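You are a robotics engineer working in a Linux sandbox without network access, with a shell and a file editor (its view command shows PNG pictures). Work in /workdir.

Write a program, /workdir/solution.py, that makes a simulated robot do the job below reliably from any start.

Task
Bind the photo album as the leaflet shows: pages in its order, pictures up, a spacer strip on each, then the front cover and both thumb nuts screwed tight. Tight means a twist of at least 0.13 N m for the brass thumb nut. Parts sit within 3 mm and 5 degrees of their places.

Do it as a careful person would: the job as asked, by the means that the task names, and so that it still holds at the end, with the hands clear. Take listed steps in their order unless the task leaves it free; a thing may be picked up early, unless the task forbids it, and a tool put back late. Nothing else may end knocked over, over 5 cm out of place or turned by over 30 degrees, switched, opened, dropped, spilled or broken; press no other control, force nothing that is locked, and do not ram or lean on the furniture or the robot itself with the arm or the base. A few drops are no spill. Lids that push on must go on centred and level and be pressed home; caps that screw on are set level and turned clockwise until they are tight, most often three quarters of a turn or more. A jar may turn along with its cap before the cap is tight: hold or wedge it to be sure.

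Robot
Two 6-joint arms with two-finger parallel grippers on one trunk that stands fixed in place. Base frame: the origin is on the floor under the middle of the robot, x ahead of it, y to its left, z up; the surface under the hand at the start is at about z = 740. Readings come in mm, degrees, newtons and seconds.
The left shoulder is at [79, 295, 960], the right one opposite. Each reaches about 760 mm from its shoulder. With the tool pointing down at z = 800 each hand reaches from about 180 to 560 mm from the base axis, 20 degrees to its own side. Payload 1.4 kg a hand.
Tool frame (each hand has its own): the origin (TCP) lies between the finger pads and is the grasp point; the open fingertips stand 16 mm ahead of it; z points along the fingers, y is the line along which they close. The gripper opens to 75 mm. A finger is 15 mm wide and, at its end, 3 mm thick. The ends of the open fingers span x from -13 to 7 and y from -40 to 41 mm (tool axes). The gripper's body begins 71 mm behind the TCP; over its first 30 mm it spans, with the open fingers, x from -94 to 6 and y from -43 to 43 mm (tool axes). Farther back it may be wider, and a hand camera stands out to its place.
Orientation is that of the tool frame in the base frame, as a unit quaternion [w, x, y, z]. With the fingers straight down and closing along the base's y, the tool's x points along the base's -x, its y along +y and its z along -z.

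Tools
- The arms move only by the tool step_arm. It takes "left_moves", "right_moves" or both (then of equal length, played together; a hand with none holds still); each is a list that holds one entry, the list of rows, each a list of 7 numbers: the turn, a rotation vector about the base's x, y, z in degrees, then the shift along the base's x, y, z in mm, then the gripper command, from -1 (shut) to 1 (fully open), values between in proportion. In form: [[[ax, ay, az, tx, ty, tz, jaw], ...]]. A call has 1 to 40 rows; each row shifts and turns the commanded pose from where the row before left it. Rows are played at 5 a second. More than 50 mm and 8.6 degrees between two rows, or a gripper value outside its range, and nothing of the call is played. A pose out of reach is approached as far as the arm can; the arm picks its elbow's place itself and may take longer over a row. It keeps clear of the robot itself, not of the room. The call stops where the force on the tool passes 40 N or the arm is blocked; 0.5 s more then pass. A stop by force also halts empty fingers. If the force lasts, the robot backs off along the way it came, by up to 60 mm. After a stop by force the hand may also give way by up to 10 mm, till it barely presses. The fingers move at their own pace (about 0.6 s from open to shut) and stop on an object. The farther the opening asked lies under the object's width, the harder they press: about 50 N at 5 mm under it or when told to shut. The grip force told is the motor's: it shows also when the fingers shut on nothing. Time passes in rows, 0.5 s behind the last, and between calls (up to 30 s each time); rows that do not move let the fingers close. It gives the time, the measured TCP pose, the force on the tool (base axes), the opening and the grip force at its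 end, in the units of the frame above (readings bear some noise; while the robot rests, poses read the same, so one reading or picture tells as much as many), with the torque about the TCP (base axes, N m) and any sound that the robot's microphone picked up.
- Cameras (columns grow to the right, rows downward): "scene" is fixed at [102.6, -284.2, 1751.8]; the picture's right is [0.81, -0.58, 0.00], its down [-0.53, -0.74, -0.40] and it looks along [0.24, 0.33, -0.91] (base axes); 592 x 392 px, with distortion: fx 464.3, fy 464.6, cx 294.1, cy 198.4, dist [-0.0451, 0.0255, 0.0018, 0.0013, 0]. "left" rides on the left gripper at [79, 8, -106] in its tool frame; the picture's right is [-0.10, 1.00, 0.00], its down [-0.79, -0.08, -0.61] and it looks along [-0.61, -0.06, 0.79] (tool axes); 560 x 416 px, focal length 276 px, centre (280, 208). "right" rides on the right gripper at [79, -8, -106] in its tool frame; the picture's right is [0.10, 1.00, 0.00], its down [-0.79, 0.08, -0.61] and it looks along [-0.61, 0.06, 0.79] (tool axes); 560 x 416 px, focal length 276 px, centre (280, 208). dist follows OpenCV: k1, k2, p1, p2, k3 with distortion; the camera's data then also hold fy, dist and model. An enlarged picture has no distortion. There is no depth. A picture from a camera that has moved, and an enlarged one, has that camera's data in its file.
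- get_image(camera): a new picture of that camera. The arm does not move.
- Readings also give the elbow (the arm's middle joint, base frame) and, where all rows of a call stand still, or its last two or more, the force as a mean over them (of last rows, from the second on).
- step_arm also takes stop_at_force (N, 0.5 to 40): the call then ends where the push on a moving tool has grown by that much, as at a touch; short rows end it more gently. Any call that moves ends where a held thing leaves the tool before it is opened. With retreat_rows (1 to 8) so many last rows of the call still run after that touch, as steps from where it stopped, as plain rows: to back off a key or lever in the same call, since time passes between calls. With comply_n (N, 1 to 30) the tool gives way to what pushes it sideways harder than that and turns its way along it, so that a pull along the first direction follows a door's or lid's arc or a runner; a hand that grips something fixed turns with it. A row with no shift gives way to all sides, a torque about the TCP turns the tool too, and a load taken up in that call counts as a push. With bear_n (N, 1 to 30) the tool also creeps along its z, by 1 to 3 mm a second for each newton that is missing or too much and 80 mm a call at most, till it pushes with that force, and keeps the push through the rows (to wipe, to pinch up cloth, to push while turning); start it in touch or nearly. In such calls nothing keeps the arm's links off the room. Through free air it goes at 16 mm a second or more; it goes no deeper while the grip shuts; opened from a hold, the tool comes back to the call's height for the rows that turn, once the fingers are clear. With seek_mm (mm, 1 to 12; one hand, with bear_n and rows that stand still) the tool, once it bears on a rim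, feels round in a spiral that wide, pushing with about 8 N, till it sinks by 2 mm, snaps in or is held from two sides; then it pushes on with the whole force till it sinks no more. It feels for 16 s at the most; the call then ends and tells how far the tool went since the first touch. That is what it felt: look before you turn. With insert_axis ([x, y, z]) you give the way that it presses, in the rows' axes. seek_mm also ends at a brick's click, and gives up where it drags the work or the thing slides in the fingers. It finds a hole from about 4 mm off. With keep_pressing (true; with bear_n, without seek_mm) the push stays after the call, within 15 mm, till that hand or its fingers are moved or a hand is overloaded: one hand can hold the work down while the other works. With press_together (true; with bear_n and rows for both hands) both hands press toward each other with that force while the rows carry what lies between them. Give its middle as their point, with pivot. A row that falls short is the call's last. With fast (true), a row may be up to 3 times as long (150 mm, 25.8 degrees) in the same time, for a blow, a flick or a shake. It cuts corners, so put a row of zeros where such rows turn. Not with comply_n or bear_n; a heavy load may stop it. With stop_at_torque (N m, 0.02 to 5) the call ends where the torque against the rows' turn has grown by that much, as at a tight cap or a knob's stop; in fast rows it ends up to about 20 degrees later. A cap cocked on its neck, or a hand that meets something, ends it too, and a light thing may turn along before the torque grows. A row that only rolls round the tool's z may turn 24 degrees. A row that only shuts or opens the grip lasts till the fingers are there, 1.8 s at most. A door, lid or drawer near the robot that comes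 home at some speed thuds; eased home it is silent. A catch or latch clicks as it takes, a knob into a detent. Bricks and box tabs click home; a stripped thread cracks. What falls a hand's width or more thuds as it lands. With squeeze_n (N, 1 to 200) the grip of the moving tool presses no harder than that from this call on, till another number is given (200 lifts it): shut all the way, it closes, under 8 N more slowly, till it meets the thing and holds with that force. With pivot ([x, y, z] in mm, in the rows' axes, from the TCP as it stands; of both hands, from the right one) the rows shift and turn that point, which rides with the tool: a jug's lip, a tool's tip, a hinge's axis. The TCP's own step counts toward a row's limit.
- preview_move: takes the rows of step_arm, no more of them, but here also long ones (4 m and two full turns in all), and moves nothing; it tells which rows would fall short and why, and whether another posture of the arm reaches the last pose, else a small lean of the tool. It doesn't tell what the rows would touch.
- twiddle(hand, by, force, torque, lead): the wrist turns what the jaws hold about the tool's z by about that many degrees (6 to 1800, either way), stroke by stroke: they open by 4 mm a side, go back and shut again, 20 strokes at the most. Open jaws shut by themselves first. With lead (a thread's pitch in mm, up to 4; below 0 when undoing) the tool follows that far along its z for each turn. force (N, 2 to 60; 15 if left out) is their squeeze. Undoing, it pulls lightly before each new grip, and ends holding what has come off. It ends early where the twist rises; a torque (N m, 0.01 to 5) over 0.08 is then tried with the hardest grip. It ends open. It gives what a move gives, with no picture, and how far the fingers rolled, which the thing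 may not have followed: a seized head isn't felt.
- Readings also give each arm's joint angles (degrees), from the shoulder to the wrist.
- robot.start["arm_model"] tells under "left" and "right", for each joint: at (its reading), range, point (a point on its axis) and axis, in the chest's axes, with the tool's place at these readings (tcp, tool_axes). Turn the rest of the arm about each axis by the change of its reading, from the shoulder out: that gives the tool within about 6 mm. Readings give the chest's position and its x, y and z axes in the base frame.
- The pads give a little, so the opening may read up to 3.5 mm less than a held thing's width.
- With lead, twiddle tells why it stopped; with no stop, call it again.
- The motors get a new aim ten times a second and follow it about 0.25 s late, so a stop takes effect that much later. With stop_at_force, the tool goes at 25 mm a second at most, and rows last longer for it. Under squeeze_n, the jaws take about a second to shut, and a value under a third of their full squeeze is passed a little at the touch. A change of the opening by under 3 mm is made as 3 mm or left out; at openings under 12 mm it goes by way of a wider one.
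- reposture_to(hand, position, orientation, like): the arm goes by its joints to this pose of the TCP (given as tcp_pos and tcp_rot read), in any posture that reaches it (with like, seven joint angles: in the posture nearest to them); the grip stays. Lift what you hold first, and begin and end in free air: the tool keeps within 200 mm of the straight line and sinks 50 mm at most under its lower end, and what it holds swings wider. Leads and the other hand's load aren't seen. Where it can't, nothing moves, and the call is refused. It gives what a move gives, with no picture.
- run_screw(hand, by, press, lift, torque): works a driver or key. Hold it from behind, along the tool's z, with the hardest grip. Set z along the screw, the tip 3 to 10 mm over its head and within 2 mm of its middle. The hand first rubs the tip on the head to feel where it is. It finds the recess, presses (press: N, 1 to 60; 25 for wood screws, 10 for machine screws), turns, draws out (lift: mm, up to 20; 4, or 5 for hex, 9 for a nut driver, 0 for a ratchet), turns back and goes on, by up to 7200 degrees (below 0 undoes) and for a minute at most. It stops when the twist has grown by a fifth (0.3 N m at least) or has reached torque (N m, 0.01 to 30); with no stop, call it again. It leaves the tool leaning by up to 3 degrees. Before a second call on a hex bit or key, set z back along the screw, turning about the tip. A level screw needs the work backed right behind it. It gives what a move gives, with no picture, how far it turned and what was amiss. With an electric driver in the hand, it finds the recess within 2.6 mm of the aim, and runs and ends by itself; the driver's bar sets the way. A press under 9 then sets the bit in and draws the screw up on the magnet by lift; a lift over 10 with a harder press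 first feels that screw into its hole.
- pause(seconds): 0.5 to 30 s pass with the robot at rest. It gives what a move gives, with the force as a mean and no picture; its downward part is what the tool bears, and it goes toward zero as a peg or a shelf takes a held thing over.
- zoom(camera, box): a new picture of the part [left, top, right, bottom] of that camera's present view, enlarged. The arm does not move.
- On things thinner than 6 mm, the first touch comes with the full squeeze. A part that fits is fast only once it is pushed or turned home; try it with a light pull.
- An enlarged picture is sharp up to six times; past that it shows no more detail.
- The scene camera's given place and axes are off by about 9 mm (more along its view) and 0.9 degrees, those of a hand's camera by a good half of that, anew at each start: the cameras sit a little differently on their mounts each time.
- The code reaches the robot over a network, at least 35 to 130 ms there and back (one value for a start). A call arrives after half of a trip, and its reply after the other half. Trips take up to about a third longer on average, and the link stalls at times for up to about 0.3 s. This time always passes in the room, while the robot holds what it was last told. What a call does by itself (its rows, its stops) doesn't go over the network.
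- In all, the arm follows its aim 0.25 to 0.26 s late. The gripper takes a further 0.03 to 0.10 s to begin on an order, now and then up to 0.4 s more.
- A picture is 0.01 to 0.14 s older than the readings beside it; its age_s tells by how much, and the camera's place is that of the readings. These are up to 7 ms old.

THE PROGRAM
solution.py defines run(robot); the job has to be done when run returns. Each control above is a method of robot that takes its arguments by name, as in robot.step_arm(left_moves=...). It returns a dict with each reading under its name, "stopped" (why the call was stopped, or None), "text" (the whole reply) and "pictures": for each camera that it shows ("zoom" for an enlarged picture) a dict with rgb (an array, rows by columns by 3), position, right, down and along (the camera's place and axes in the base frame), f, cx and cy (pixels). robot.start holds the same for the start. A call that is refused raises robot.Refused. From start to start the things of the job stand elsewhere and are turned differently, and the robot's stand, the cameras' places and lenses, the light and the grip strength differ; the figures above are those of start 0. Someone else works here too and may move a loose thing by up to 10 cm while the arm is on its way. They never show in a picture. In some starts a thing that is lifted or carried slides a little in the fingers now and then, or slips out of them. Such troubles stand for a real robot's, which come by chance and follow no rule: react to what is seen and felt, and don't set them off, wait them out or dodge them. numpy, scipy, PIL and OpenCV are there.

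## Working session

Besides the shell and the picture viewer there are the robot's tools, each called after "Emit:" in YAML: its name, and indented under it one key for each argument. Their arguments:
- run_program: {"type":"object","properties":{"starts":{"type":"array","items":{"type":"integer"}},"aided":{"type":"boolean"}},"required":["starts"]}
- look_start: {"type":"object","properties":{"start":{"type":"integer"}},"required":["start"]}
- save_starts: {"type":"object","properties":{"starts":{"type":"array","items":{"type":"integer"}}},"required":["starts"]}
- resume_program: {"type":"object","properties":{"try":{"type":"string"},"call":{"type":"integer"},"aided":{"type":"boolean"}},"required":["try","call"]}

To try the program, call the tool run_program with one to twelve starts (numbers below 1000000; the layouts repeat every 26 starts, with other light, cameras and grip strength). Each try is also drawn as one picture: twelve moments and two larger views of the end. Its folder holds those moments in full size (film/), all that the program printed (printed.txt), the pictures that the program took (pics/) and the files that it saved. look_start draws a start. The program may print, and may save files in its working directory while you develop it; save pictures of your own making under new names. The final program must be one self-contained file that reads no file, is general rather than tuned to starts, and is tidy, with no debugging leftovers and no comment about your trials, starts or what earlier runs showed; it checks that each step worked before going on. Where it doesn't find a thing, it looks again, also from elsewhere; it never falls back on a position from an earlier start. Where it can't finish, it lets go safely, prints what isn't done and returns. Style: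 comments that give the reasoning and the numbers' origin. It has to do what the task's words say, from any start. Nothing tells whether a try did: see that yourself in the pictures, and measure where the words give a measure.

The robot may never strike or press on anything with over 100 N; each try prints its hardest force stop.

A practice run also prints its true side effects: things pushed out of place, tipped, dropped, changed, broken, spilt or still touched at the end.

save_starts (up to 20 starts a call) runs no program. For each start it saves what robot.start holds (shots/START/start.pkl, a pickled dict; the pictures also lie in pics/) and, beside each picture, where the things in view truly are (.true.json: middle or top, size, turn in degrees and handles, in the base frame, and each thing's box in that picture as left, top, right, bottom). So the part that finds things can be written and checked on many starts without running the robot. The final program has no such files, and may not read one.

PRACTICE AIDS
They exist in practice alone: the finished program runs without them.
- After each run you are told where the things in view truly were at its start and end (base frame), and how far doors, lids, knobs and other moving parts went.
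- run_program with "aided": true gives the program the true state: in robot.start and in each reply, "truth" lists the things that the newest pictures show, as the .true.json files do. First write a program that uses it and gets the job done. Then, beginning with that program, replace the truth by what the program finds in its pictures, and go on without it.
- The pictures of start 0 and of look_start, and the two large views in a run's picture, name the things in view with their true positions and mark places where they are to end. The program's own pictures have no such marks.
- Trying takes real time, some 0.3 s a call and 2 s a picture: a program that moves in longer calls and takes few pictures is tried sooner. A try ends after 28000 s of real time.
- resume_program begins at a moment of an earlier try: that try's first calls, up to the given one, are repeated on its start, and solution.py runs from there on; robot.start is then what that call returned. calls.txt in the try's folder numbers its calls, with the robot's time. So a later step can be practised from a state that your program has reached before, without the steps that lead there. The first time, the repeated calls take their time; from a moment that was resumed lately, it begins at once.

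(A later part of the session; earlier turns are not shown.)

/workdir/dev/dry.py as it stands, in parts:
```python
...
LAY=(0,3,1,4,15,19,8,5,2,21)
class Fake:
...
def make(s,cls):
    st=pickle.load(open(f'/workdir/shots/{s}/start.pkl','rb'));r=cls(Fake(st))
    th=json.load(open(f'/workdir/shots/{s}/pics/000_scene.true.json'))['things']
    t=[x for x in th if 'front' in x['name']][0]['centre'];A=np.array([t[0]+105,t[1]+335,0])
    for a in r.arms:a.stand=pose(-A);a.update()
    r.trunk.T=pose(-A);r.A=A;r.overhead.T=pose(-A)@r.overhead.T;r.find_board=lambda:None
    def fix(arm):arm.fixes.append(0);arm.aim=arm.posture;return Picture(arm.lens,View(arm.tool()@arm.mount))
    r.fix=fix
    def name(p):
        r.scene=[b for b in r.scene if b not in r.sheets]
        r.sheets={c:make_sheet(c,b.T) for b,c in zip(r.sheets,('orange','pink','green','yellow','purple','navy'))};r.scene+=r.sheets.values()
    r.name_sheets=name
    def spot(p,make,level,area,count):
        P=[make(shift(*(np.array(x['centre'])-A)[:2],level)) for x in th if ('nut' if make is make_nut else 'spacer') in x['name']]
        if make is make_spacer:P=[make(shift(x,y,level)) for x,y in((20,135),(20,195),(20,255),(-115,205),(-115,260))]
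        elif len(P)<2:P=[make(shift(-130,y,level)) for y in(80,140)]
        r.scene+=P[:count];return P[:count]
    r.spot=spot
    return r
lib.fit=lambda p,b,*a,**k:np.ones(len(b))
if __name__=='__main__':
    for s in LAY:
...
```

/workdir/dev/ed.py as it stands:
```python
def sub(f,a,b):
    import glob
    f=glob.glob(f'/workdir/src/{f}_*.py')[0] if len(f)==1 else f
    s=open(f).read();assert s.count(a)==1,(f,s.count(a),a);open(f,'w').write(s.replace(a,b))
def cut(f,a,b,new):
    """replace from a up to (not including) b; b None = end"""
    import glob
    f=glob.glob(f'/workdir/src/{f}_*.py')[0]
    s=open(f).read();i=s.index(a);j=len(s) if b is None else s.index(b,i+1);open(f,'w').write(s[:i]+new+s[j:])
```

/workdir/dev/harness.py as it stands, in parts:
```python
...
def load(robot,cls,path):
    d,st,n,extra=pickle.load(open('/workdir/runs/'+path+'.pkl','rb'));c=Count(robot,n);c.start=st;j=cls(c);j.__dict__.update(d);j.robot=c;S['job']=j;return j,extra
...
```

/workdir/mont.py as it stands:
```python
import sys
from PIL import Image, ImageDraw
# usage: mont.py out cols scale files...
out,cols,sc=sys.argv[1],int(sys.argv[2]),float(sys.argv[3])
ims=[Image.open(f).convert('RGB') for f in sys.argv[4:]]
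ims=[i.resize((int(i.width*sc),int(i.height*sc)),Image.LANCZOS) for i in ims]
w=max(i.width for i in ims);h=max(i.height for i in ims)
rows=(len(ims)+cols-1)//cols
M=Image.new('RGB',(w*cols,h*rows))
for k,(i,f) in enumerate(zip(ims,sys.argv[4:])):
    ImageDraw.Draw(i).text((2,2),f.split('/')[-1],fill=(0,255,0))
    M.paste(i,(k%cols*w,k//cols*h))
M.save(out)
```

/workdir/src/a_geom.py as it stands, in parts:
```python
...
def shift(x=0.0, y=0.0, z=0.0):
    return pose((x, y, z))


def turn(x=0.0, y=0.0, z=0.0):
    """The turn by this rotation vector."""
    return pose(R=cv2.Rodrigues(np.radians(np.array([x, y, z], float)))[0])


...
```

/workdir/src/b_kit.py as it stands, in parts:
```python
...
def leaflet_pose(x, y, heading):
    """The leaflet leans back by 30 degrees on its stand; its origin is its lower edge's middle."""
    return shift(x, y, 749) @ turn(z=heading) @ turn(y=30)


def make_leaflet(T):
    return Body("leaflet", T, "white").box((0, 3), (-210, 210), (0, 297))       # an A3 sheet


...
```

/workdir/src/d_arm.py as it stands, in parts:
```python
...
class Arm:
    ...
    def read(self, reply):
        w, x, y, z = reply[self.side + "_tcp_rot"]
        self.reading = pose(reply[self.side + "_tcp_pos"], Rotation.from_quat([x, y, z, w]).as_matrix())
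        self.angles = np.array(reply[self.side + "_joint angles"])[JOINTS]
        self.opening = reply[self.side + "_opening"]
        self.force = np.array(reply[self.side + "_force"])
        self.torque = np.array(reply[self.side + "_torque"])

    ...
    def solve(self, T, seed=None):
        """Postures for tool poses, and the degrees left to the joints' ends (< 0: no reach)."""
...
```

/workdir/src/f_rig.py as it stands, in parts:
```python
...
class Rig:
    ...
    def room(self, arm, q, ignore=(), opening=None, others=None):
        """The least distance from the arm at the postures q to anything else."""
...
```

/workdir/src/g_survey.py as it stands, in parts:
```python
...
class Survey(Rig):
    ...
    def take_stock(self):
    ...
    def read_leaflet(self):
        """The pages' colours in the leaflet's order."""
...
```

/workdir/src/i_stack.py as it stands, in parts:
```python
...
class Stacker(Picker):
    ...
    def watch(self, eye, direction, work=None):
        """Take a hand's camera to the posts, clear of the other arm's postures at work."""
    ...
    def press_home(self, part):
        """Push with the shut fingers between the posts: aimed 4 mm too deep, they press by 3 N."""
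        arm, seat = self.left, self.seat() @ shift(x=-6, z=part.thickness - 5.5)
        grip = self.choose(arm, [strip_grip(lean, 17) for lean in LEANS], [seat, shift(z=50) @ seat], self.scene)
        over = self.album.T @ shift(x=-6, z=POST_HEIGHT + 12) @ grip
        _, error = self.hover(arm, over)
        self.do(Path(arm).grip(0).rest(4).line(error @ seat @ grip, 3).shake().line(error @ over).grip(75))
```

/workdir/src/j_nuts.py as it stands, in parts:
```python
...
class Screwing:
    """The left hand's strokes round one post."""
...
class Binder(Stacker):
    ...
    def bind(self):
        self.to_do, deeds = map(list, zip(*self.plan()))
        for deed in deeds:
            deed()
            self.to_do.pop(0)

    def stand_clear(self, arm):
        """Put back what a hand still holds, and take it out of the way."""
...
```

```bash
cd /workdir/dev; sed -i '1s/.*/import itertools\nfrom functools import partial/' ../src/a_geom.py; python - <<'EOF'
from ed import *
f='/workdir/dev/dry.py'
sub(f,'def spot(p,make,level,area,count):\n','def spot(arm,p,make,level,count):\n        level=level[0]\n')
sub(f,'    r.spot=spot\n','''    r.spot=spot
    def leaf():r.scene.append(make_leaflet(leaflet_pose(195,0,12*(-1)**s)));return ['pink','yellow','green','orange','purple']
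    r.read_leaflet=leaf;r.gap_under=lambda n,x:(r.watch(r.left,(0,1,.7)),0)[1]
''')
sub(f,'def name(p):\n','def name(u,p):\n        r.sheets=u\n')
s=open(f).read();s=s[:s.index("if __name__")]+'''lib.TWIST=-1;lib.note=lambda *a,**k:None
_t=Screwing.tighten
def tg(s,f):print('  strokes',s.lean,s.first,s.last,end='');_t(s,f);return .3
Screwing.tighten=tg;Screwing.run_down=lambda s:0;lib.print=lambda *a:None
if __name__=='__main__':
    import traceback
    for s in map(int,sys.argv[1:]) if sys.argv[1:] else LAY:
        j=make(s,Binder);t=time.time();pk=j.park
        j.park=lambda a:(print('  park',a.side[0],len(j.to_do),end=''),pk(a))
        try:
            j.bind();j.stack.pop();j.press_home(j.sheets['navy']);[j.stand_clear(a) for a in j.arms]
        except Trouble as e:print(e,j.to_do[0],[f.name for f in traceback.extract_tb(e.__traceback__)][2:])
        print('\\n',s,j.A,round(j.robot.t),round(time.time()-t,1),flush=True)
''';open(f,'w').write(s)
EOF
export OMP_NUM_THREADS=1 OPENBLAS_NUM_THREADS=1; (python dry.py 0 3 1 4 15 > /tmp/d1.txt 2>&1 &  python dry.py 19 8 5 2 21 > /tmp/d2.txt 2>&1; wait); cat /tmp/d1.txt /tmp/d2.txt | cut -c1-260 | head -50
```

```text
  park r 2  strokes 14 65 -120  park r 1  strokes 14 60 -120  park l 0  park r 0
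 0 [435.  45.   0.] 475 16.8
  park r 2  strokes 14 65 -115  park r 1  strokes 14 65 -115  park l 0  park r 0
 3 [435.  95.   0.] 470 15.7
  park r 2  strokes 14 50 -105  park r 1  strokes 14 60 -120  park l 0  park r 0
 1 [485.  -5.   0.] 491 15.4
  park r 2  strokes 14 65 -115  park r 1  strokes 14 65 -120  park l 0  park r 0
 4 [485.  45.   0.] 474 16.3
  park r 2  strokes 14 70 -115  park r 1  strokes 14 65 -115  park l 0  park r 0
 15 [485.  95.   0.] 476 18.6
  park r 2  strokes 14 70 -110  park r 1  strokes 14 70 -115  park l 0  park r 0
 19 [485. 145.   0.] 460 13.9
  park r 2  strokes 38 25 -85  park r 1  strokes 20 35 -100  park l 0  park r 0
 8 [535. -55.   0.] 510 17.1
  park r 2  strokes 32 35 -85  park r 1  strokes 14 60 -120  park l 0  park r 0
 5 [535.  -5.   0.] 487 16.1
  park r 2  strokes 44 50 -95  park r 1  strokes 14 65 -120  park l 0  park r 0
 2 [535.  45.   0.] 506 13.7
  park r 2  strokes 20 55 -85  park r 1  strokes 14 70 -115  park l 0  park r 0
 21 [535.  95.   0.] 498 17.1
```

Emit:
run_program:
  starts: [0,21]
  aided: true

```text
start 0: the program ran to its end; ended at 437 s after 227 calls; force stops 0; side effects: album pink is still touched; picture: runs/025_start0/film.png
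truly, at the start (base frame, mm): pink album page middle [480.0, -216.0, 826.0], turned 90.0 degrees; brown spacer strip middle [455.0, 300.0, 760.0], turned -90.0 degrees; yellow album page middle [330.0, -146.0, 826.0], turned 90.0 degrees; brown spacer strip middle [455.0, 240.0, 760.0], turned -90.0 degrees; green album page middle [480.0, -286.0, 826.0], turned 90.0 degrees; brown spacer strip middle [455.0, 180.0, 760.0], turned -90.0 degrees; orange album page middle [480.0, -146.0, 826.0], turned 90.0 degrees; brown spacer strip middle [320.0, 305.0, 760.0], turned -90.0 degrees; purple album page middle [330.0, -216.0, 826.0], turned 90.0 degrees; brown spacer strip middle [320.0, 250.0, 760.0], turned -90.0 degrees; album front cover middle [330.0, -290.0, 826.0], turned -51.0 degrees; brass thumb nut middle [304.0, 193.0, 752.0], turned 75.0 degrees; brass thumb nut middle [293.0, 138.0, 752.0], turned -109.0 degrees; album back cover middle [435.0, 45.0, 802.0], turned -90.0 degrees; bookbinding project board middle [405.0, 0.0, 762.0], turned -90.0 degrees; keepsake box middle [415.0, -735.0, 755.0], turned -90.0 degrees
truly, at the end (base frame, mm): pink album page middle [438.0, 52.0, 856.0], turned -89.0 degrees; brown spacer strip middle [455.0, 300.0, 760.0], turned -90.0 degrees; yellow album page middle [330.0, -146.0, 826.0], turned 90.0 degrees; brown spacer strip middle [455.0, 240.0, 760.0], turned -90.0 degrees; green album page middle [480.0, -286.0, 826.0], turned 90.0 degrees; brown spacer strip middle [455.0, 180.0, 760.0], turned -90.0 degrees; orange album page middle [480.0, -146.0, 826.0], turned 90.0 degrees; brown spacer strip middle [320.0, 305.0, 760.0], turned -90.0 degrees; purple album page middle [330.0, -216.0, 826.0],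 turned 90.0 degrees; brown spacer strip middle [320.0, 250.0, 760.0], turned -90.0 degrees; album front cover middle [330.0, -291.0, 826.0], turned -6.0 degrees; brass thumb nut middle [304.0, 193.0, 752.0], turned 75.0 degrees; brass thumb nut middle [293.0, 137.0, 752.0], turned -109.0 degrees; album back cover middle [451.0, 35.0, 804.0], turned -78.0 degrees; bookbinding project board middle [405.0, 0.0, 762.0], turned -90.0 degrees; photo album leaflet middle [718.0, 40.0, 873.0], turned -94.0 degrees
FAILED Trouble('the pink page does not go onto the posts')

start 21: the program ran to its end; ended at 353 s after 196 calls; force stops 0; side effects: album pink is still touched; picture: runs/025_start21/film.png
truly, at the start (base frame, mm): pink album page middle [580.0, -165.0, 826.0], turned 90.0 degrees; brown spacer strip middle [555.0, 350.0, 760.0], turned -90.0 degrees; yellow album page middle [430.0, -96.0, 826.0], turned 90.0 degrees; brown spacer strip middle [555.0, 290.0, 760.0], turned -90.0 degrees; green album page middle [580.0, -235.0, 826.0], turned 90.0 degrees; brown spacer strip middle [555.0, 230.0, 760.0], turned -90.0 degrees; orange album page middle [580.0, -95.0, 826.0], turned 90.0 degrees; brown spacer strip middle [420.0, 355.0, 760.0], turned -90.0 degrees; purple album page middle [430.0, -166.0, 826.0], turned 90.0 degrees; brown spacer strip middle [420.0, 300.0, 760.0], turned -90.0 degrees; album front cover middle [430.0, -240.0, 826.0], turned -50.0 degrees; brass thumb nut middle [405.0, 235.0, 752.0], turned 90.0 degrees; brass thumb nut middle [405.0, 175.0, 752.0], turned 90.0 degrees; album back cover middle [535.0, 95.0, 802.0], turned -90.0 degrees; bookbinding project board middle [505.0, 50.0, 762.0],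 turned -90.0 degrees; keepsake box middle [515.0, -685.0, 755.0], turned -90.0 degrees
truly, at the end (base frame, mm): pink album page middle [534.0, 103.0, 852.0], turned -90.0 degrees; brown spacer strip middle [555.0, 350.0, 760.0], turned -90.0 degrees; yellow album page middle [430.0, -96.0, 826.0], turned 90.0 degrees; brown spacer strip middle [555.0, 290.0, 760.0], turned -90.0 degrees; green album page middle [580.0, -236.0, 826.0], turned 90.0 degrees; brown spacer strip middle [555.0, 230.0, 760.0], turned -90.0 degrees; orange album page middle [580.0, -96.0, 826.0], turned 90.0 degrees; brown spacer strip middle [420.0, 355.0, 760.0], turned -90.0 degrees; purple album page middle [430.0, -166.0, 826.0], turned 90.0 degrees; brown spacer strip middle [420.0, 300.0, 760.0], turned -90.0 degrees; album front cover middle [430.0, -241.0, 826.0], turned -41.0 degrees; album back cover middle [534.0, 94.0, 802.0], turned -90.0 degrees; bookbinding project board middle [505.0, 50.0, 762.0], turned -90.0 degrees; photo album leaflet middle [822.0, 79.0, 873.0], turned -83.0 degrees
FAILED Trouble('the pink page does not go onto the posts')
```

```bash
cd /workdir/runs; for s in 0 21; do wc -l 025_start$s/log.txt; grep -v SNAP 025_start$s/log.txt | cut -c1-150 | head -40; done
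```

```text
111 025_start0/log.txt
spot spacer strip [ 20.15 255.22 758.98] 0 0.86
spot spacer strip [ 20.11 195.07 759.02] 0 0.97
spot spacer strip [ 20.11 135.09 759.  ] 0 0.9
spot thumb nut [-142.05   93.18  747.05] 0 0.45
spot spacer strip [-114.96  260.06  758.9 ] 0 0.83
spot spacer strip [-114.99  205.19  758.93] 0 0.93
spot thumb nut [-131.19  147.96  747.03] 0 0.47
spot thumb nut [-142.17   93.46  747.04] 0 0.45
spot thumb nut [-131.21  148.47  747.02] 0 0.42
['pink', 'yellow', 'green', 'orange', 'purple']
== 0 the pink page 35
opening pink page 4.2
watch [0.98 0.96] [ -0.03  63.98 785.  ] 0.04
     seen [0.82 0.72 0.7 ] 2     seen [0.84 0.65 0.7 ] 1.0 miss [ 0.1   0.38  0.68  0.56  0.29 -0.3 ]
     seen [0.95 0.46 0.36] 1.0 down [-1.27  0.06 -1.08 -1.27  0.32 -1.1 ] [-0.4  0.6  1.7]
     seen [0.93 0.41 0.54] 1.0 down [ 0.78  0.5  -0.64  0.77  1.02 -0.02] [0.6 1.5 0.3]
     seen [0.91 0.37 0.56] 1.0 down [ 0.76  0.78 -0.12  0.75  1.14  0.54] [0.  2.1 0.5]
     seen [0.91 0.42 0.54] 1.0 down [-0.18  0.83  0.41 -0.19  1.64  1.5 ] [0.6 1.8 0.5]
     seen [0.91 0.37 0.61] 1.0 miss [ 0.16  0.8   0.89  0.01 -0.32  0.52]
     seen [0.94 0.37 0.7 ] 1.0 down [-0.18  1.22  0.17 -0.19  2.13  1.01] [-0.2  1.1 -0.2]
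     seen [0.94 0.38 0.5 ] 1.0 down [-0.55  1.18  1.29 -0.57  2.44  2.35] [ 0.7  0.7 -0.2]
     seen [0.81 0.35 0.36] 1.0 down [-0.26  0.62  3.83 -0.3   2.3   5.32] [-0.3  3.   0.1]
     seen [0.79 0.36 0.37] 1.0 down [-0.32  0.46  4.58 -0.37  2.43  6.38] [0.1 2.2 0.7]
     seen [0.89 0.44 0.57] 1.0 miss [ 1.46  0.13  1.13  0.03 -0.26 -0.12]
     seen [0.88 0.4  0.53] 1.0 miss [ 0.28  0.07  0.37 -0.01 -0.05  0.23]
     seen [0.95 0.39 0.64] 1.0 down [-0.2   1.54  1.22 -0.2   2.22  1.83] [-0.1  0.3  0.6]
     seen [0.88 0.41 0.48] 1.0 down [-0.58  1.57  2.97 -0.6   2.87  3.99] [-0.8  1.   1.1]
     seen [0.85 0.42 0.24] 1.0 down [-0.29  1.33  3.99 -0.31  2.51  5.07] [-0.5  2.5  1.2]
     seen [0.78 0.43 0.41] 1.0 down [-0.46  0.95  6.21 -0.51  2.79  7.82] [-0.1  3.5  0.8]
     seen [0.83 0.43 0.5 ] 1.0 miss [ 1.57 -0.04  1.91  0.11 -0.31 -0.2 ]
     seen [0.93 0.41 0.54] 1.0 miss [-0.41  0.28 -0.38 -0.14  0.12  0.2 ]
     seen [0.93 0.39 0.53] 1.0 down [-0.45  1.86  0.99 -0.45  2.35  1.48] [-0.4  0.6  0.8]
     seen [0.9  0.4  0.45] 1.0 down [-0.85  1.75  2.78 -0.86  2.78  3.42] [0.4 2.1 0.6]
     seen [0.81 0.41 0.38] 1.0 down [-0.78  1.82  3.73 -0.81  3.32  4.84] [0.8 2.5 0.7]
     seen [0.91 0.4  0.52] 1.0 miss [-0.25  0.68  0.36 -0.11 -0.2   0.05]
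     seen [0.94 0.41 0.6 ] 1.0 down [-0.52  1.95  1.69 -0.54  2.57  2.56] [-0.6  1.9 -0.1]
     seen [0.84 0.4  0.5 ] 1.0 down [-1.01  1.97  3.1  -1.04  3.1   4.48] [0.  2.1 1.2]
     seen [0.88 0.39 0.54] 1.0 miss [-0.17  0.47  0.73  0.06 -0.05 -0.01]
     seen [0.92 0.37 0.56] 1.0 down [-0.45  2.07  1.59 -0.46  2.66  2.37] [0.1 1.8 1.3]
     seen [0.81 0.42 0.58] 1.0 down [-0.69  2.15  3.25 -0.7   3.07  4.18] [0.7 2.6 1.2]
96 025_start21/log.txt
spot spacer strip [ 20.03 255.2  759.  ] 0 0.84
spot spacer strip [ 20.01 195.07 759.02] 0 0.93
spot spacer strip [ 20.02 135.06 758.99] 0 0.84
spot thumb nut [-130.09   80.14  747.04] 0 0.48
spot thumb nut [-129.76  139.87  747.01] 0 0.72
spot spacer strip [-114.93  260.08  758.84] 0 0.81
spot spacer strip [-115.09  205.35  758.86] 0 0.9
spot thumb nut [-130.23   80.53  747.06] 0 0.42
['pink', 'yellow', 'green', 'orange', 'purple']
== 0 the pink page 34
opening pink page 4.0
watch [0.98 0.96] [ -0.03  63.95 785.  ] 0.04
     seen [0.86 0.81 0.72] 2     seen [0.97 0.88 0.7 ] 1.0 miss [-0.71  0.11 -1.49 -0.11  0.09 -0.21]
     seen [0.97 0.86 0.69] 1.0 miss [-1.1   0.36 -0.5  -0.08 -0.1   0.46]
     seen [0.95 0.88 0.68] 1.0 miss [ 0.54  0.24  1.9  -0.06 -0.01 -0.01]
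     seen [0.89 0.74 0.34] 1.0 down [-0.05  0.4  -0.93 -0.05  0.8  -0.68] [-0.9  0.5  0.1]
     seen [0.95 0.77 0.52] 1.0 down [ 1.    0.73 -0.12  1.    1.2   0.68] [-0.1 -0.5  0.2]
     seen [0.92 0.7  0.55] 1.0 down [-0.58  0.84 -1.1  -0.6   1.43  0.2 ] [-0.3  1.  -0.5]
     seen [0.84 0.64 0.46] 1.0 down [-0.61  1.08 -0.38 -0.62  1.64  0.39] [-0.7  1.9  1.4]
     seen [0.91 0.66 0.46] 1.0 miss [ 0.95  1.19  2.28  0.27 -0.18 -0.3 ]
     seen [0.96 0.67 0.54] 1.0 miss [ 0.47 -0.11  0.18  0.01 -0.15  0.2 ]
     seen [0.9  0.65 0.5 ] 1.0 down [0.04 1.42 0.32 0.03 1.95 1.12] [-0.7  1.1  1.3]
     seen [0.91 0.58 0.5 ] 1.0 down [-0.35  1.42  0.27 -0.36  2.22  1.19] [-0.8  1.8  0.6]
     seen [0.9  0.63 0.44] 1.0 down [-0.41  1.33  1.82 -0.44  2.59  3.27] [1.3 1.8 1. ]
     seen [0.93 0.67 0.46] 1.0 down [-0.33  1.64  2.53 -0.36  2.83  3.86] [0.3 2.1 0.2]
     seen [0.91 0.67 0.48] 1.0 miss [-1.63  0.11  0.89  0.2  -0.35  0.27]
     seen [0.97 0.68 0.46] 1.0 miss [-0.12 -0.03 -0.11 -0.17  0.24  0.1 ]
     seen [0.94 0.69 0.54] 1.0 down [-0.13  1.83  1.44 -0.13  2.25  1.67] [-0.5  0.1  0.9]
     seen [0.88 0.62 0.44] 1.0 down [-0.48  1.6   1.62 -0.49  2.42  2.54] [-0.5  1.6  1.1]
     seen [0.95 0.62 0.37] 1.0 down [-0.59  1.71  2.77 -0.61  2.68  3.82] [0.6 2.  0. ]
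     seen [0.89 0.58 0.23] 1.0 down [0.38 1.09 5.33 0.35 2.5  6.55] [-0.5  2.4  1.3]
     seen [0.95 0.69 0.44] 1.0 miss [ 2.42  0.56  1.21  0.02 -0.12 -0.43]
     seen [0.96 0.68 0.38] 1.0 miss [-0.05  0.48  0.69 -0.1   0.03 -0.25]
     seen [0.9  0.7  0.49] 1.0 down [-0.17  2.15  1.38 -0.18  2.53  2.11] [0.1 0.7 1.3]
     seen [0.89 0.64 0.44] 1.0 down [-0.79  2.07  2.42 -0.8   2.84  3.4 ] [1.5 2.3 0.8]
     seen [0.86 0.62 0.28] 1.0 down [-0.55  2.03  3.82 -0.58  3.08  5.27] [0.2 2.7 1.3]
     seen [0.89 0.68 0.4 ] 1.0 miss [ 0.55  0.45  2.14  0.32 -0.43  0.11]
     seen [0.91 0.67 0.53] 1.0 down [-0.32  2.3   1.76 -0.34  2.94  2.82] [0.5 0.7 0.8]
     seen [0.88 0.66 0.47] 1.0 down [-0.68  2.17  1.87 -0.7   3.13  3.29] [0.4 1.7 0.4]
     seen [0.97 0.68 0.49] 1.0 miss [-0.12  0.58  0.47 -0.02 -0.25  0.08]
```

```bash
cd /workdir; grep -n "pink page', 'board" runs/025_start0/fits.txt | head -5 | cut -c1-220; R=runs/025_start0/o; python mont.py v/a.png 3 .7 $(grep "pink page', 'board" runs/025_start0/fits.txt | sed -n '2p;3p;10p' | awk -v R=$R '{printf "%s/%04d_%sa.jpg ",R,$1,$2}') $(grep "pink page', 'board" runs/025_start21/fits.txt | sed -n '5p' | awk '{printf "runs/025_start21/o/%04d_%sa.jpg ",$1,$2}')  $(grep "thumb nut'\] \[0.4[57]" runs/025_start0/fits.txt | head -2 | awk -v R=$R '{printf "%s/%04d_%sa.jpg ",R,$1,$2}')
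```

```text
68:45 68 ['pink page', 'board', 'back cover'] [0.82 0.72 0.7 ] [ 1.04  0.61 -0.89 -0.14  0.07 -0.13] [ 0.28 -0.04  0.    0.    0.    0.01] [-0.16  0.05 -0.03  0.01  0.03 -0.02]
69:47 69 ['pink page', 'board', 'back cover'] [0.84 0.65 0.7 ] [-0.15  0.46  0.62  0.12 -0.    0.03] [ 0.12 -0.03  0.    0.    0.    0.02] [-0.09  0.03 -0.03  0.01  0.01 -0.01]
70:49 70 ['pink page', 'board', 'back cover'] [0.95 0.46 0.36] [-0.31 -0.01 -0.14 -0.03  0.01  0.  ] [ 0.09 -0.14  0.    0.    0.   -0.  ] [-0.05  0.03 -0.03  0.01  0.01 -0.01]
71:51 71 ['pink page', 'board', 'back cover'] [0.93 0.41 0.54] [ 0.29  0.45  0.46  0.09 -0.03  0.  ] [ 0.1  -0.38  0.    0.    0.    0.  ] [-0.04  0.03 -0.03  0.01  0.01 -0.  ]
72:53 72 ['pink page', 'board', 'back cover'] [0.91 0.37 0.56] [ 0.63  0.06  1.16  0.14 -0.09  0.01] [ 0.11 -0.19  0.    0.    0.    0.02] [-0.04  0.02 -0.02  0.    0.01 -0.01]
```

View /workdir/v/a.png

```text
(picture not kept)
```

```bash
cd /workdir/runs/025_start0; ls pics | sed -n '50,66p' | tr '\n' ' '; python - <<'EOF'
import json,glob,cv2,numpy as np
fs=sorted(glob.glob('pics/*.json'));fs=[f for f in fs if 41<=int(f.split('/')[1][:3])<=66]
for f in fs:
    d=json.load(open(f));print(f,{k:(np.round(v,3).tolist() if k in('position','along','f','cx','cy') else v) for k,v in d.items() if k not in('right','down')},cv2.imread(f[:-4]+'png').shape)
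EOF
grep "pink page', 'board" fits.txt | sed -n '1,12p' | cut -c40-220
```

```text
041_right.png 042_zoom.json 042_zoom.png 046_right.json 046_right.png 052_left.json 052_left.png 053_zoom.json 053_zoom.png 056_zoom.json 056_zoom.png 058_zoom.json 058_zoom.png 061_zoom.json 061_zoom.png 063_zoom.json 063_zoom.png pics/041_right.json {'position': [354.6, -389.5, 1172.9], 'along': [0.444, 0.076, -0.893], 'f': 276.3, 'cx': 280.0, 'cy': 208.0, 'age_s': 0.04} (416, 560, 3)
pics/042_zoom.json {'position': [102.6, -284.2, 1751.8], 'along': [0.237, 0.329, -0.914], 'f': 749.7, 'cx': 102.8, 'cy': 326.8, 'age_s': 0.106} (393, 592, 3)
pics/046_right.json {'position': [349.2, -219.7, 1000.9], 'along': [0.84, 0.031, -0.541], 'f': 276.3, 'cx': 280.0, 'cy': 208.0, 'age_s': 0.021} (416, 560, 3)
pics/052_left.json {'position': [426.3, 228.0, 1019.6], 'along': [0.367, -0.804, -0.467], 'f': 276.3, 'cx': 280.0, 'cy': 208.0, 'age_s': 0.027} (416, 560, 3)
pics/053_zoom.json {'position': [426.3, 228.0, 1019.6], 'along': [0.367, -0.804, -0.468], 'f': 678.3, 'cx': 618.9, 'cy': 510.7, 'age_s': 0.054} (416, 560, 3)
pics/056_zoom.json {'position': [426.1, 227.8, 1019.1], 'along': [0.366, -0.804, -0.469], 'f': 678.6, 'cx': 618.9, 'cy': 510.9, 'age_s': 0.049} (416, 560, 3)
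pics/058_zoom.json {'position': [425.8, 227.6, 1018.8], 'along': [0.366, -0.804, -0.469], 'f': 679.7, 'cx': 618.0, 'cy': 511.7, 'age_s': 0.023} (416, 560, 3)
pics/061_zoom.json {'position': [425.8, 227.5, 1018.6], 'along': [0.365, -0.804, -0.469], 'f': 680.1, 'cx': 617.6, 'cy': 512.0, 'age_s': 0.043} (416, 560, 3)
pics/063_zoom.json {'position': [425.8, 227.5, 1018.4], 'along': [0.365, -0.804, -0.47], 'f': 680.5, 'cx': 617.3, 'cy': 512.3, 'age_s': 0.047} (416, 560, 3)
pics/066_zoom.json {'position': [425.8, 227.5, 1018.4], 'along': [0.364, -0.804, -0.47], 'f': 680.9, 'cx': 617.1, 'cy': 512.6, 'age_s': 0.045} (416, 560, 3)
r'] [0.82 0.72 0.7 ] [ 1.04  0.61 -0.89 -0.14  0.07 -0.13] [ 0.28 -0.04  0.    0.    0.    0.01] [-0.16  0.05 -0.03  0.01  0.03 -0.02]
r'] [0.84 0.65 0.7 ] [-0.15  0.46  0.62  0.12 -0.    0.03] [ 0.12 -0.03  0.    0.    0.    0.02] [-0.09  0.03 -0.03  0.01  0.01 -0.01]
r'] [0.95 0.46 0.36] [-0.31 -0.01 -0.14 -0.03  0.01  0.  ] [ 0.09 -0.14  0.    0.    0.   -0.  ] [-0.05  0.03 -0.03  0.01  0.01 -0.01]
r'] [0.93 0.41 0.54] [ 0.29  0.45  0.46  0.09 -0.03  0.  ] [ 0.1  -0.38  0.    0.    0.    0.  ] [-0.04  0.03 -0.03  0.01  0.01 -0.  ]
r'] [0.91 0.37 0.56] [ 0.63  0.06  1.16  0.14 -0.09  0.01] [ 0.11 -0.19  0.    0.    0.    0.02] [-0.04  0.02 -0.02  0.    0.01 -0.01]
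r'] [0.91 0.42 0.54] [-0.29  0.03 -0.11  0.   -0.01  0.05] [ 0.02 -0.    0.    0.    0.    0.01] [-0.02  0.01 -0.02  0.    0.   -0.  ]
r'] [0.91 0.37 0.61] [ 0.95 -0.22 -0.34 -0.09 -0.03 -0.13] [ 0.13 -0.12  0.    0.    0.    0.01] [-0.05  0.02 -0.01  0.    0.01 -0.01]
r'] [0.94 0.37 0.7 ] [-0.1   0.31  0.57  0.06 -0.03  0.03] [ 0.08 -0.04  0.    0.    0.    0.02] [-0.03  0.02 -0.01  0.    0.   -0.01]
r'] [0.94 0.38 0.5 ] [-0.51  0.6   0.75  0.12 -0.03  0.11] [-0.02 -0.07  0.    0.    0.    0.02] [-0.    0.02 -0.02  0.01 -0.   -0.  ]
r'] [0.81 0.35 0.36] [-0.23  0.28  0.03  0.1   0.02  0.11] [ 0.16 -0.03  0.    0.    0.    0.01] [-0.05  0.01 -0.    0.    0.01 -0.01]
r'] [0.79 0.36 0.37] [ 0.28  0.1   0.13  0.05 -0.08  0.02] [0.07 0.   0.   0.   0.   0.  ] [-0.02  0.02 -0.    0.    0.   -0.  ]
r'] [0.89 0.44 0.57] [ 0.3  -0.84 -0.95 -0.23  0.01 -0.13] [-0.02  0.09  0.    0.    0.    0.  ] [ 0.01 -0.    0.01 -0.   -0.   -0.  ]
```

```bash
cd /workdir/dev; cat > t.py <<'EOF'
from dry import *
def G(x,lean,flip,y=-122):return shift(x,y,2)@turn(x=90)@turn(y=-lean)@DOWN@turn(z=180*flip)
for s in map(int,sys.argv[1:]):
    j=make(s,Binder);j.take_stock();j.read_leaflet();a=j.right;out=[]
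    for c in('pink','yellow','green','orange','purple','navy'):
        sh=j.sheets[c];res=[]
        C=list(itertools.product((-42,-20,5),range(10,71,6),(0,1)))
        q,sp=a.solve(np.array([shift(z=z)@sh.T@G(*g) for g in C for z in(0,50)]));r=j.room(a,q,[sh],35,[])
        ok=((sp>3)&(r>6)).reshape(-1,2).all(1);C=[g for g,o in zip(C,ok) if o]
        S=range(4,31,2)
        q,sp=a.solve(np.array([j.album.T@shift(z=37+z)@turn(x=-t)@G(*g) for g in C for t in S for z in(-6,15)]));r=j.room(a,q,[sh],20,[])
        ok=((sp>3)&(r>6)).reshape(len(C),len(S),2).all(2)
        best=sorted((S[o.argmax()],g) for g,o in zip(C,ok) if o.any())
        b20=[b for b in best if b[1][0]==-20]
        out.append(f'{c[:2]} {best[0]} {b20[0][0]}/{b20[0][1][1]}'.replace(', ',','));j.scene.remove(sh)
    print(s,j.A[:2],*out,flush=True)
EOF
export OMP_NUM_THREADS=1 OPENBLAS_NUM_THREADS=1; (python t.py 0 3 1 4 15 > /tmp/d1.txt 2>&1 &  python t.py 19 8 5 2 21 > /tmp/d2.txt 2>&1; wait); cat /tmp/d1.txt /tmp/d2.txt
```

```text
0 [435.  45.] pi (30,(-42,10,0)) 30/10 ye (20,(-42,46,0)) 20/58 gr (22,(-42,22,0)) 22/28 or (18,(5,10,0)) 20/10 pu (4,(-42,10,0)) 4/10 na (4,(-42,10,0)) 4/10
3 [435.  95.] pi (30,(-42,10,0)) 30/10 ye (22,(-42,22,0)) 22/28 gr (22,(-42,22,0)) 22/28 or (16,(5,64,0)) 18/64 pu (4,(-42,10,0)) 4/10 na (4,(-42,10,0)) 4/10
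1 [485.  -5.] pi (28,(-42,10,0)) 28/10 ye (16,(-42,46,0)) 16/52 gr (20,(-42,22,0)) 22/28 or (16,(-42,46,0)) 16/52 pu (4,(-42,10,0)) 4/10 na (4,(-42,10,0)) 4/10
4 [485.  45.] pi (28,(5,22,0)) 30/10 ye (14,(5,58,0)) 16/58 gr (20,(-42,22,0)) 22/28 or (14,(5,58,0)) 16/58 pu (4,(-42,10,0)) 4/10 na (4,(-42,10,0)) 4/10
15 [485.  95.] pi (30,(-42,10,0)) 30/10 ye (12,(-42,52,0)) 12/58 gr (22,(-42,22,0)) 22/28 or (12,(-42,52,0)) 12/58 pu (4,(-42,10,0)) 4/10 na (4,(-42,10,0)) 4/10
19 [485. 145.] pi (30,(-42,10,0)) 30/16 ye (22,(-42,22,0)) 22/28 gr (22,(-42,22,0)) 22/28 or (8,(-20,64,0)) 8/64 pu (4,(-42,34,0)) 4/40 na (4,(-42,10,0)) 4/10
8 [535. -55.] pi (28,(-42,10,0)) 28/16 ye (10,(-42,46,0)) 10/46 gr (20,(-42,22,0)) 22/28 or (8,(-20,46,0)) 8/46 pu (4,(-42,10,0)) 4/10 na (4,(-42,10,0)) 4/10
5 [535.  -5.] pi (28,(-42,10,0)) 28/16 ye (8,(5,58,0)) 10/52 gr (20,(-42,22,0)) 22/28 or (8,(5,58,0)) 10/52 pu (4,(-42,10,0)) 4/10 na (4,(-42,10,0)) 4/10
2 [535.  45.] pi (28,(5,22,0)) 30/16 ye (8,(5,64,0)) 10/58 gr (20,(-42,22,0)) 22/28 or (8,(5,64,0)) 10/58 pu (4,(-42,10,0)) 4/10 na (4,(-42,10,0)) 4/10
21 [535.  95.] pi (30,(-42,16,0)) 30/22 ye (6,(-20,58,0)) 6/58 gr (22,(-42,22,0)) 22/28 or (6,(-20,58,0)) 6/58 pu (4,(-42,10,0)) 4/10 na (4,(-42,10,0)) 4/10
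```

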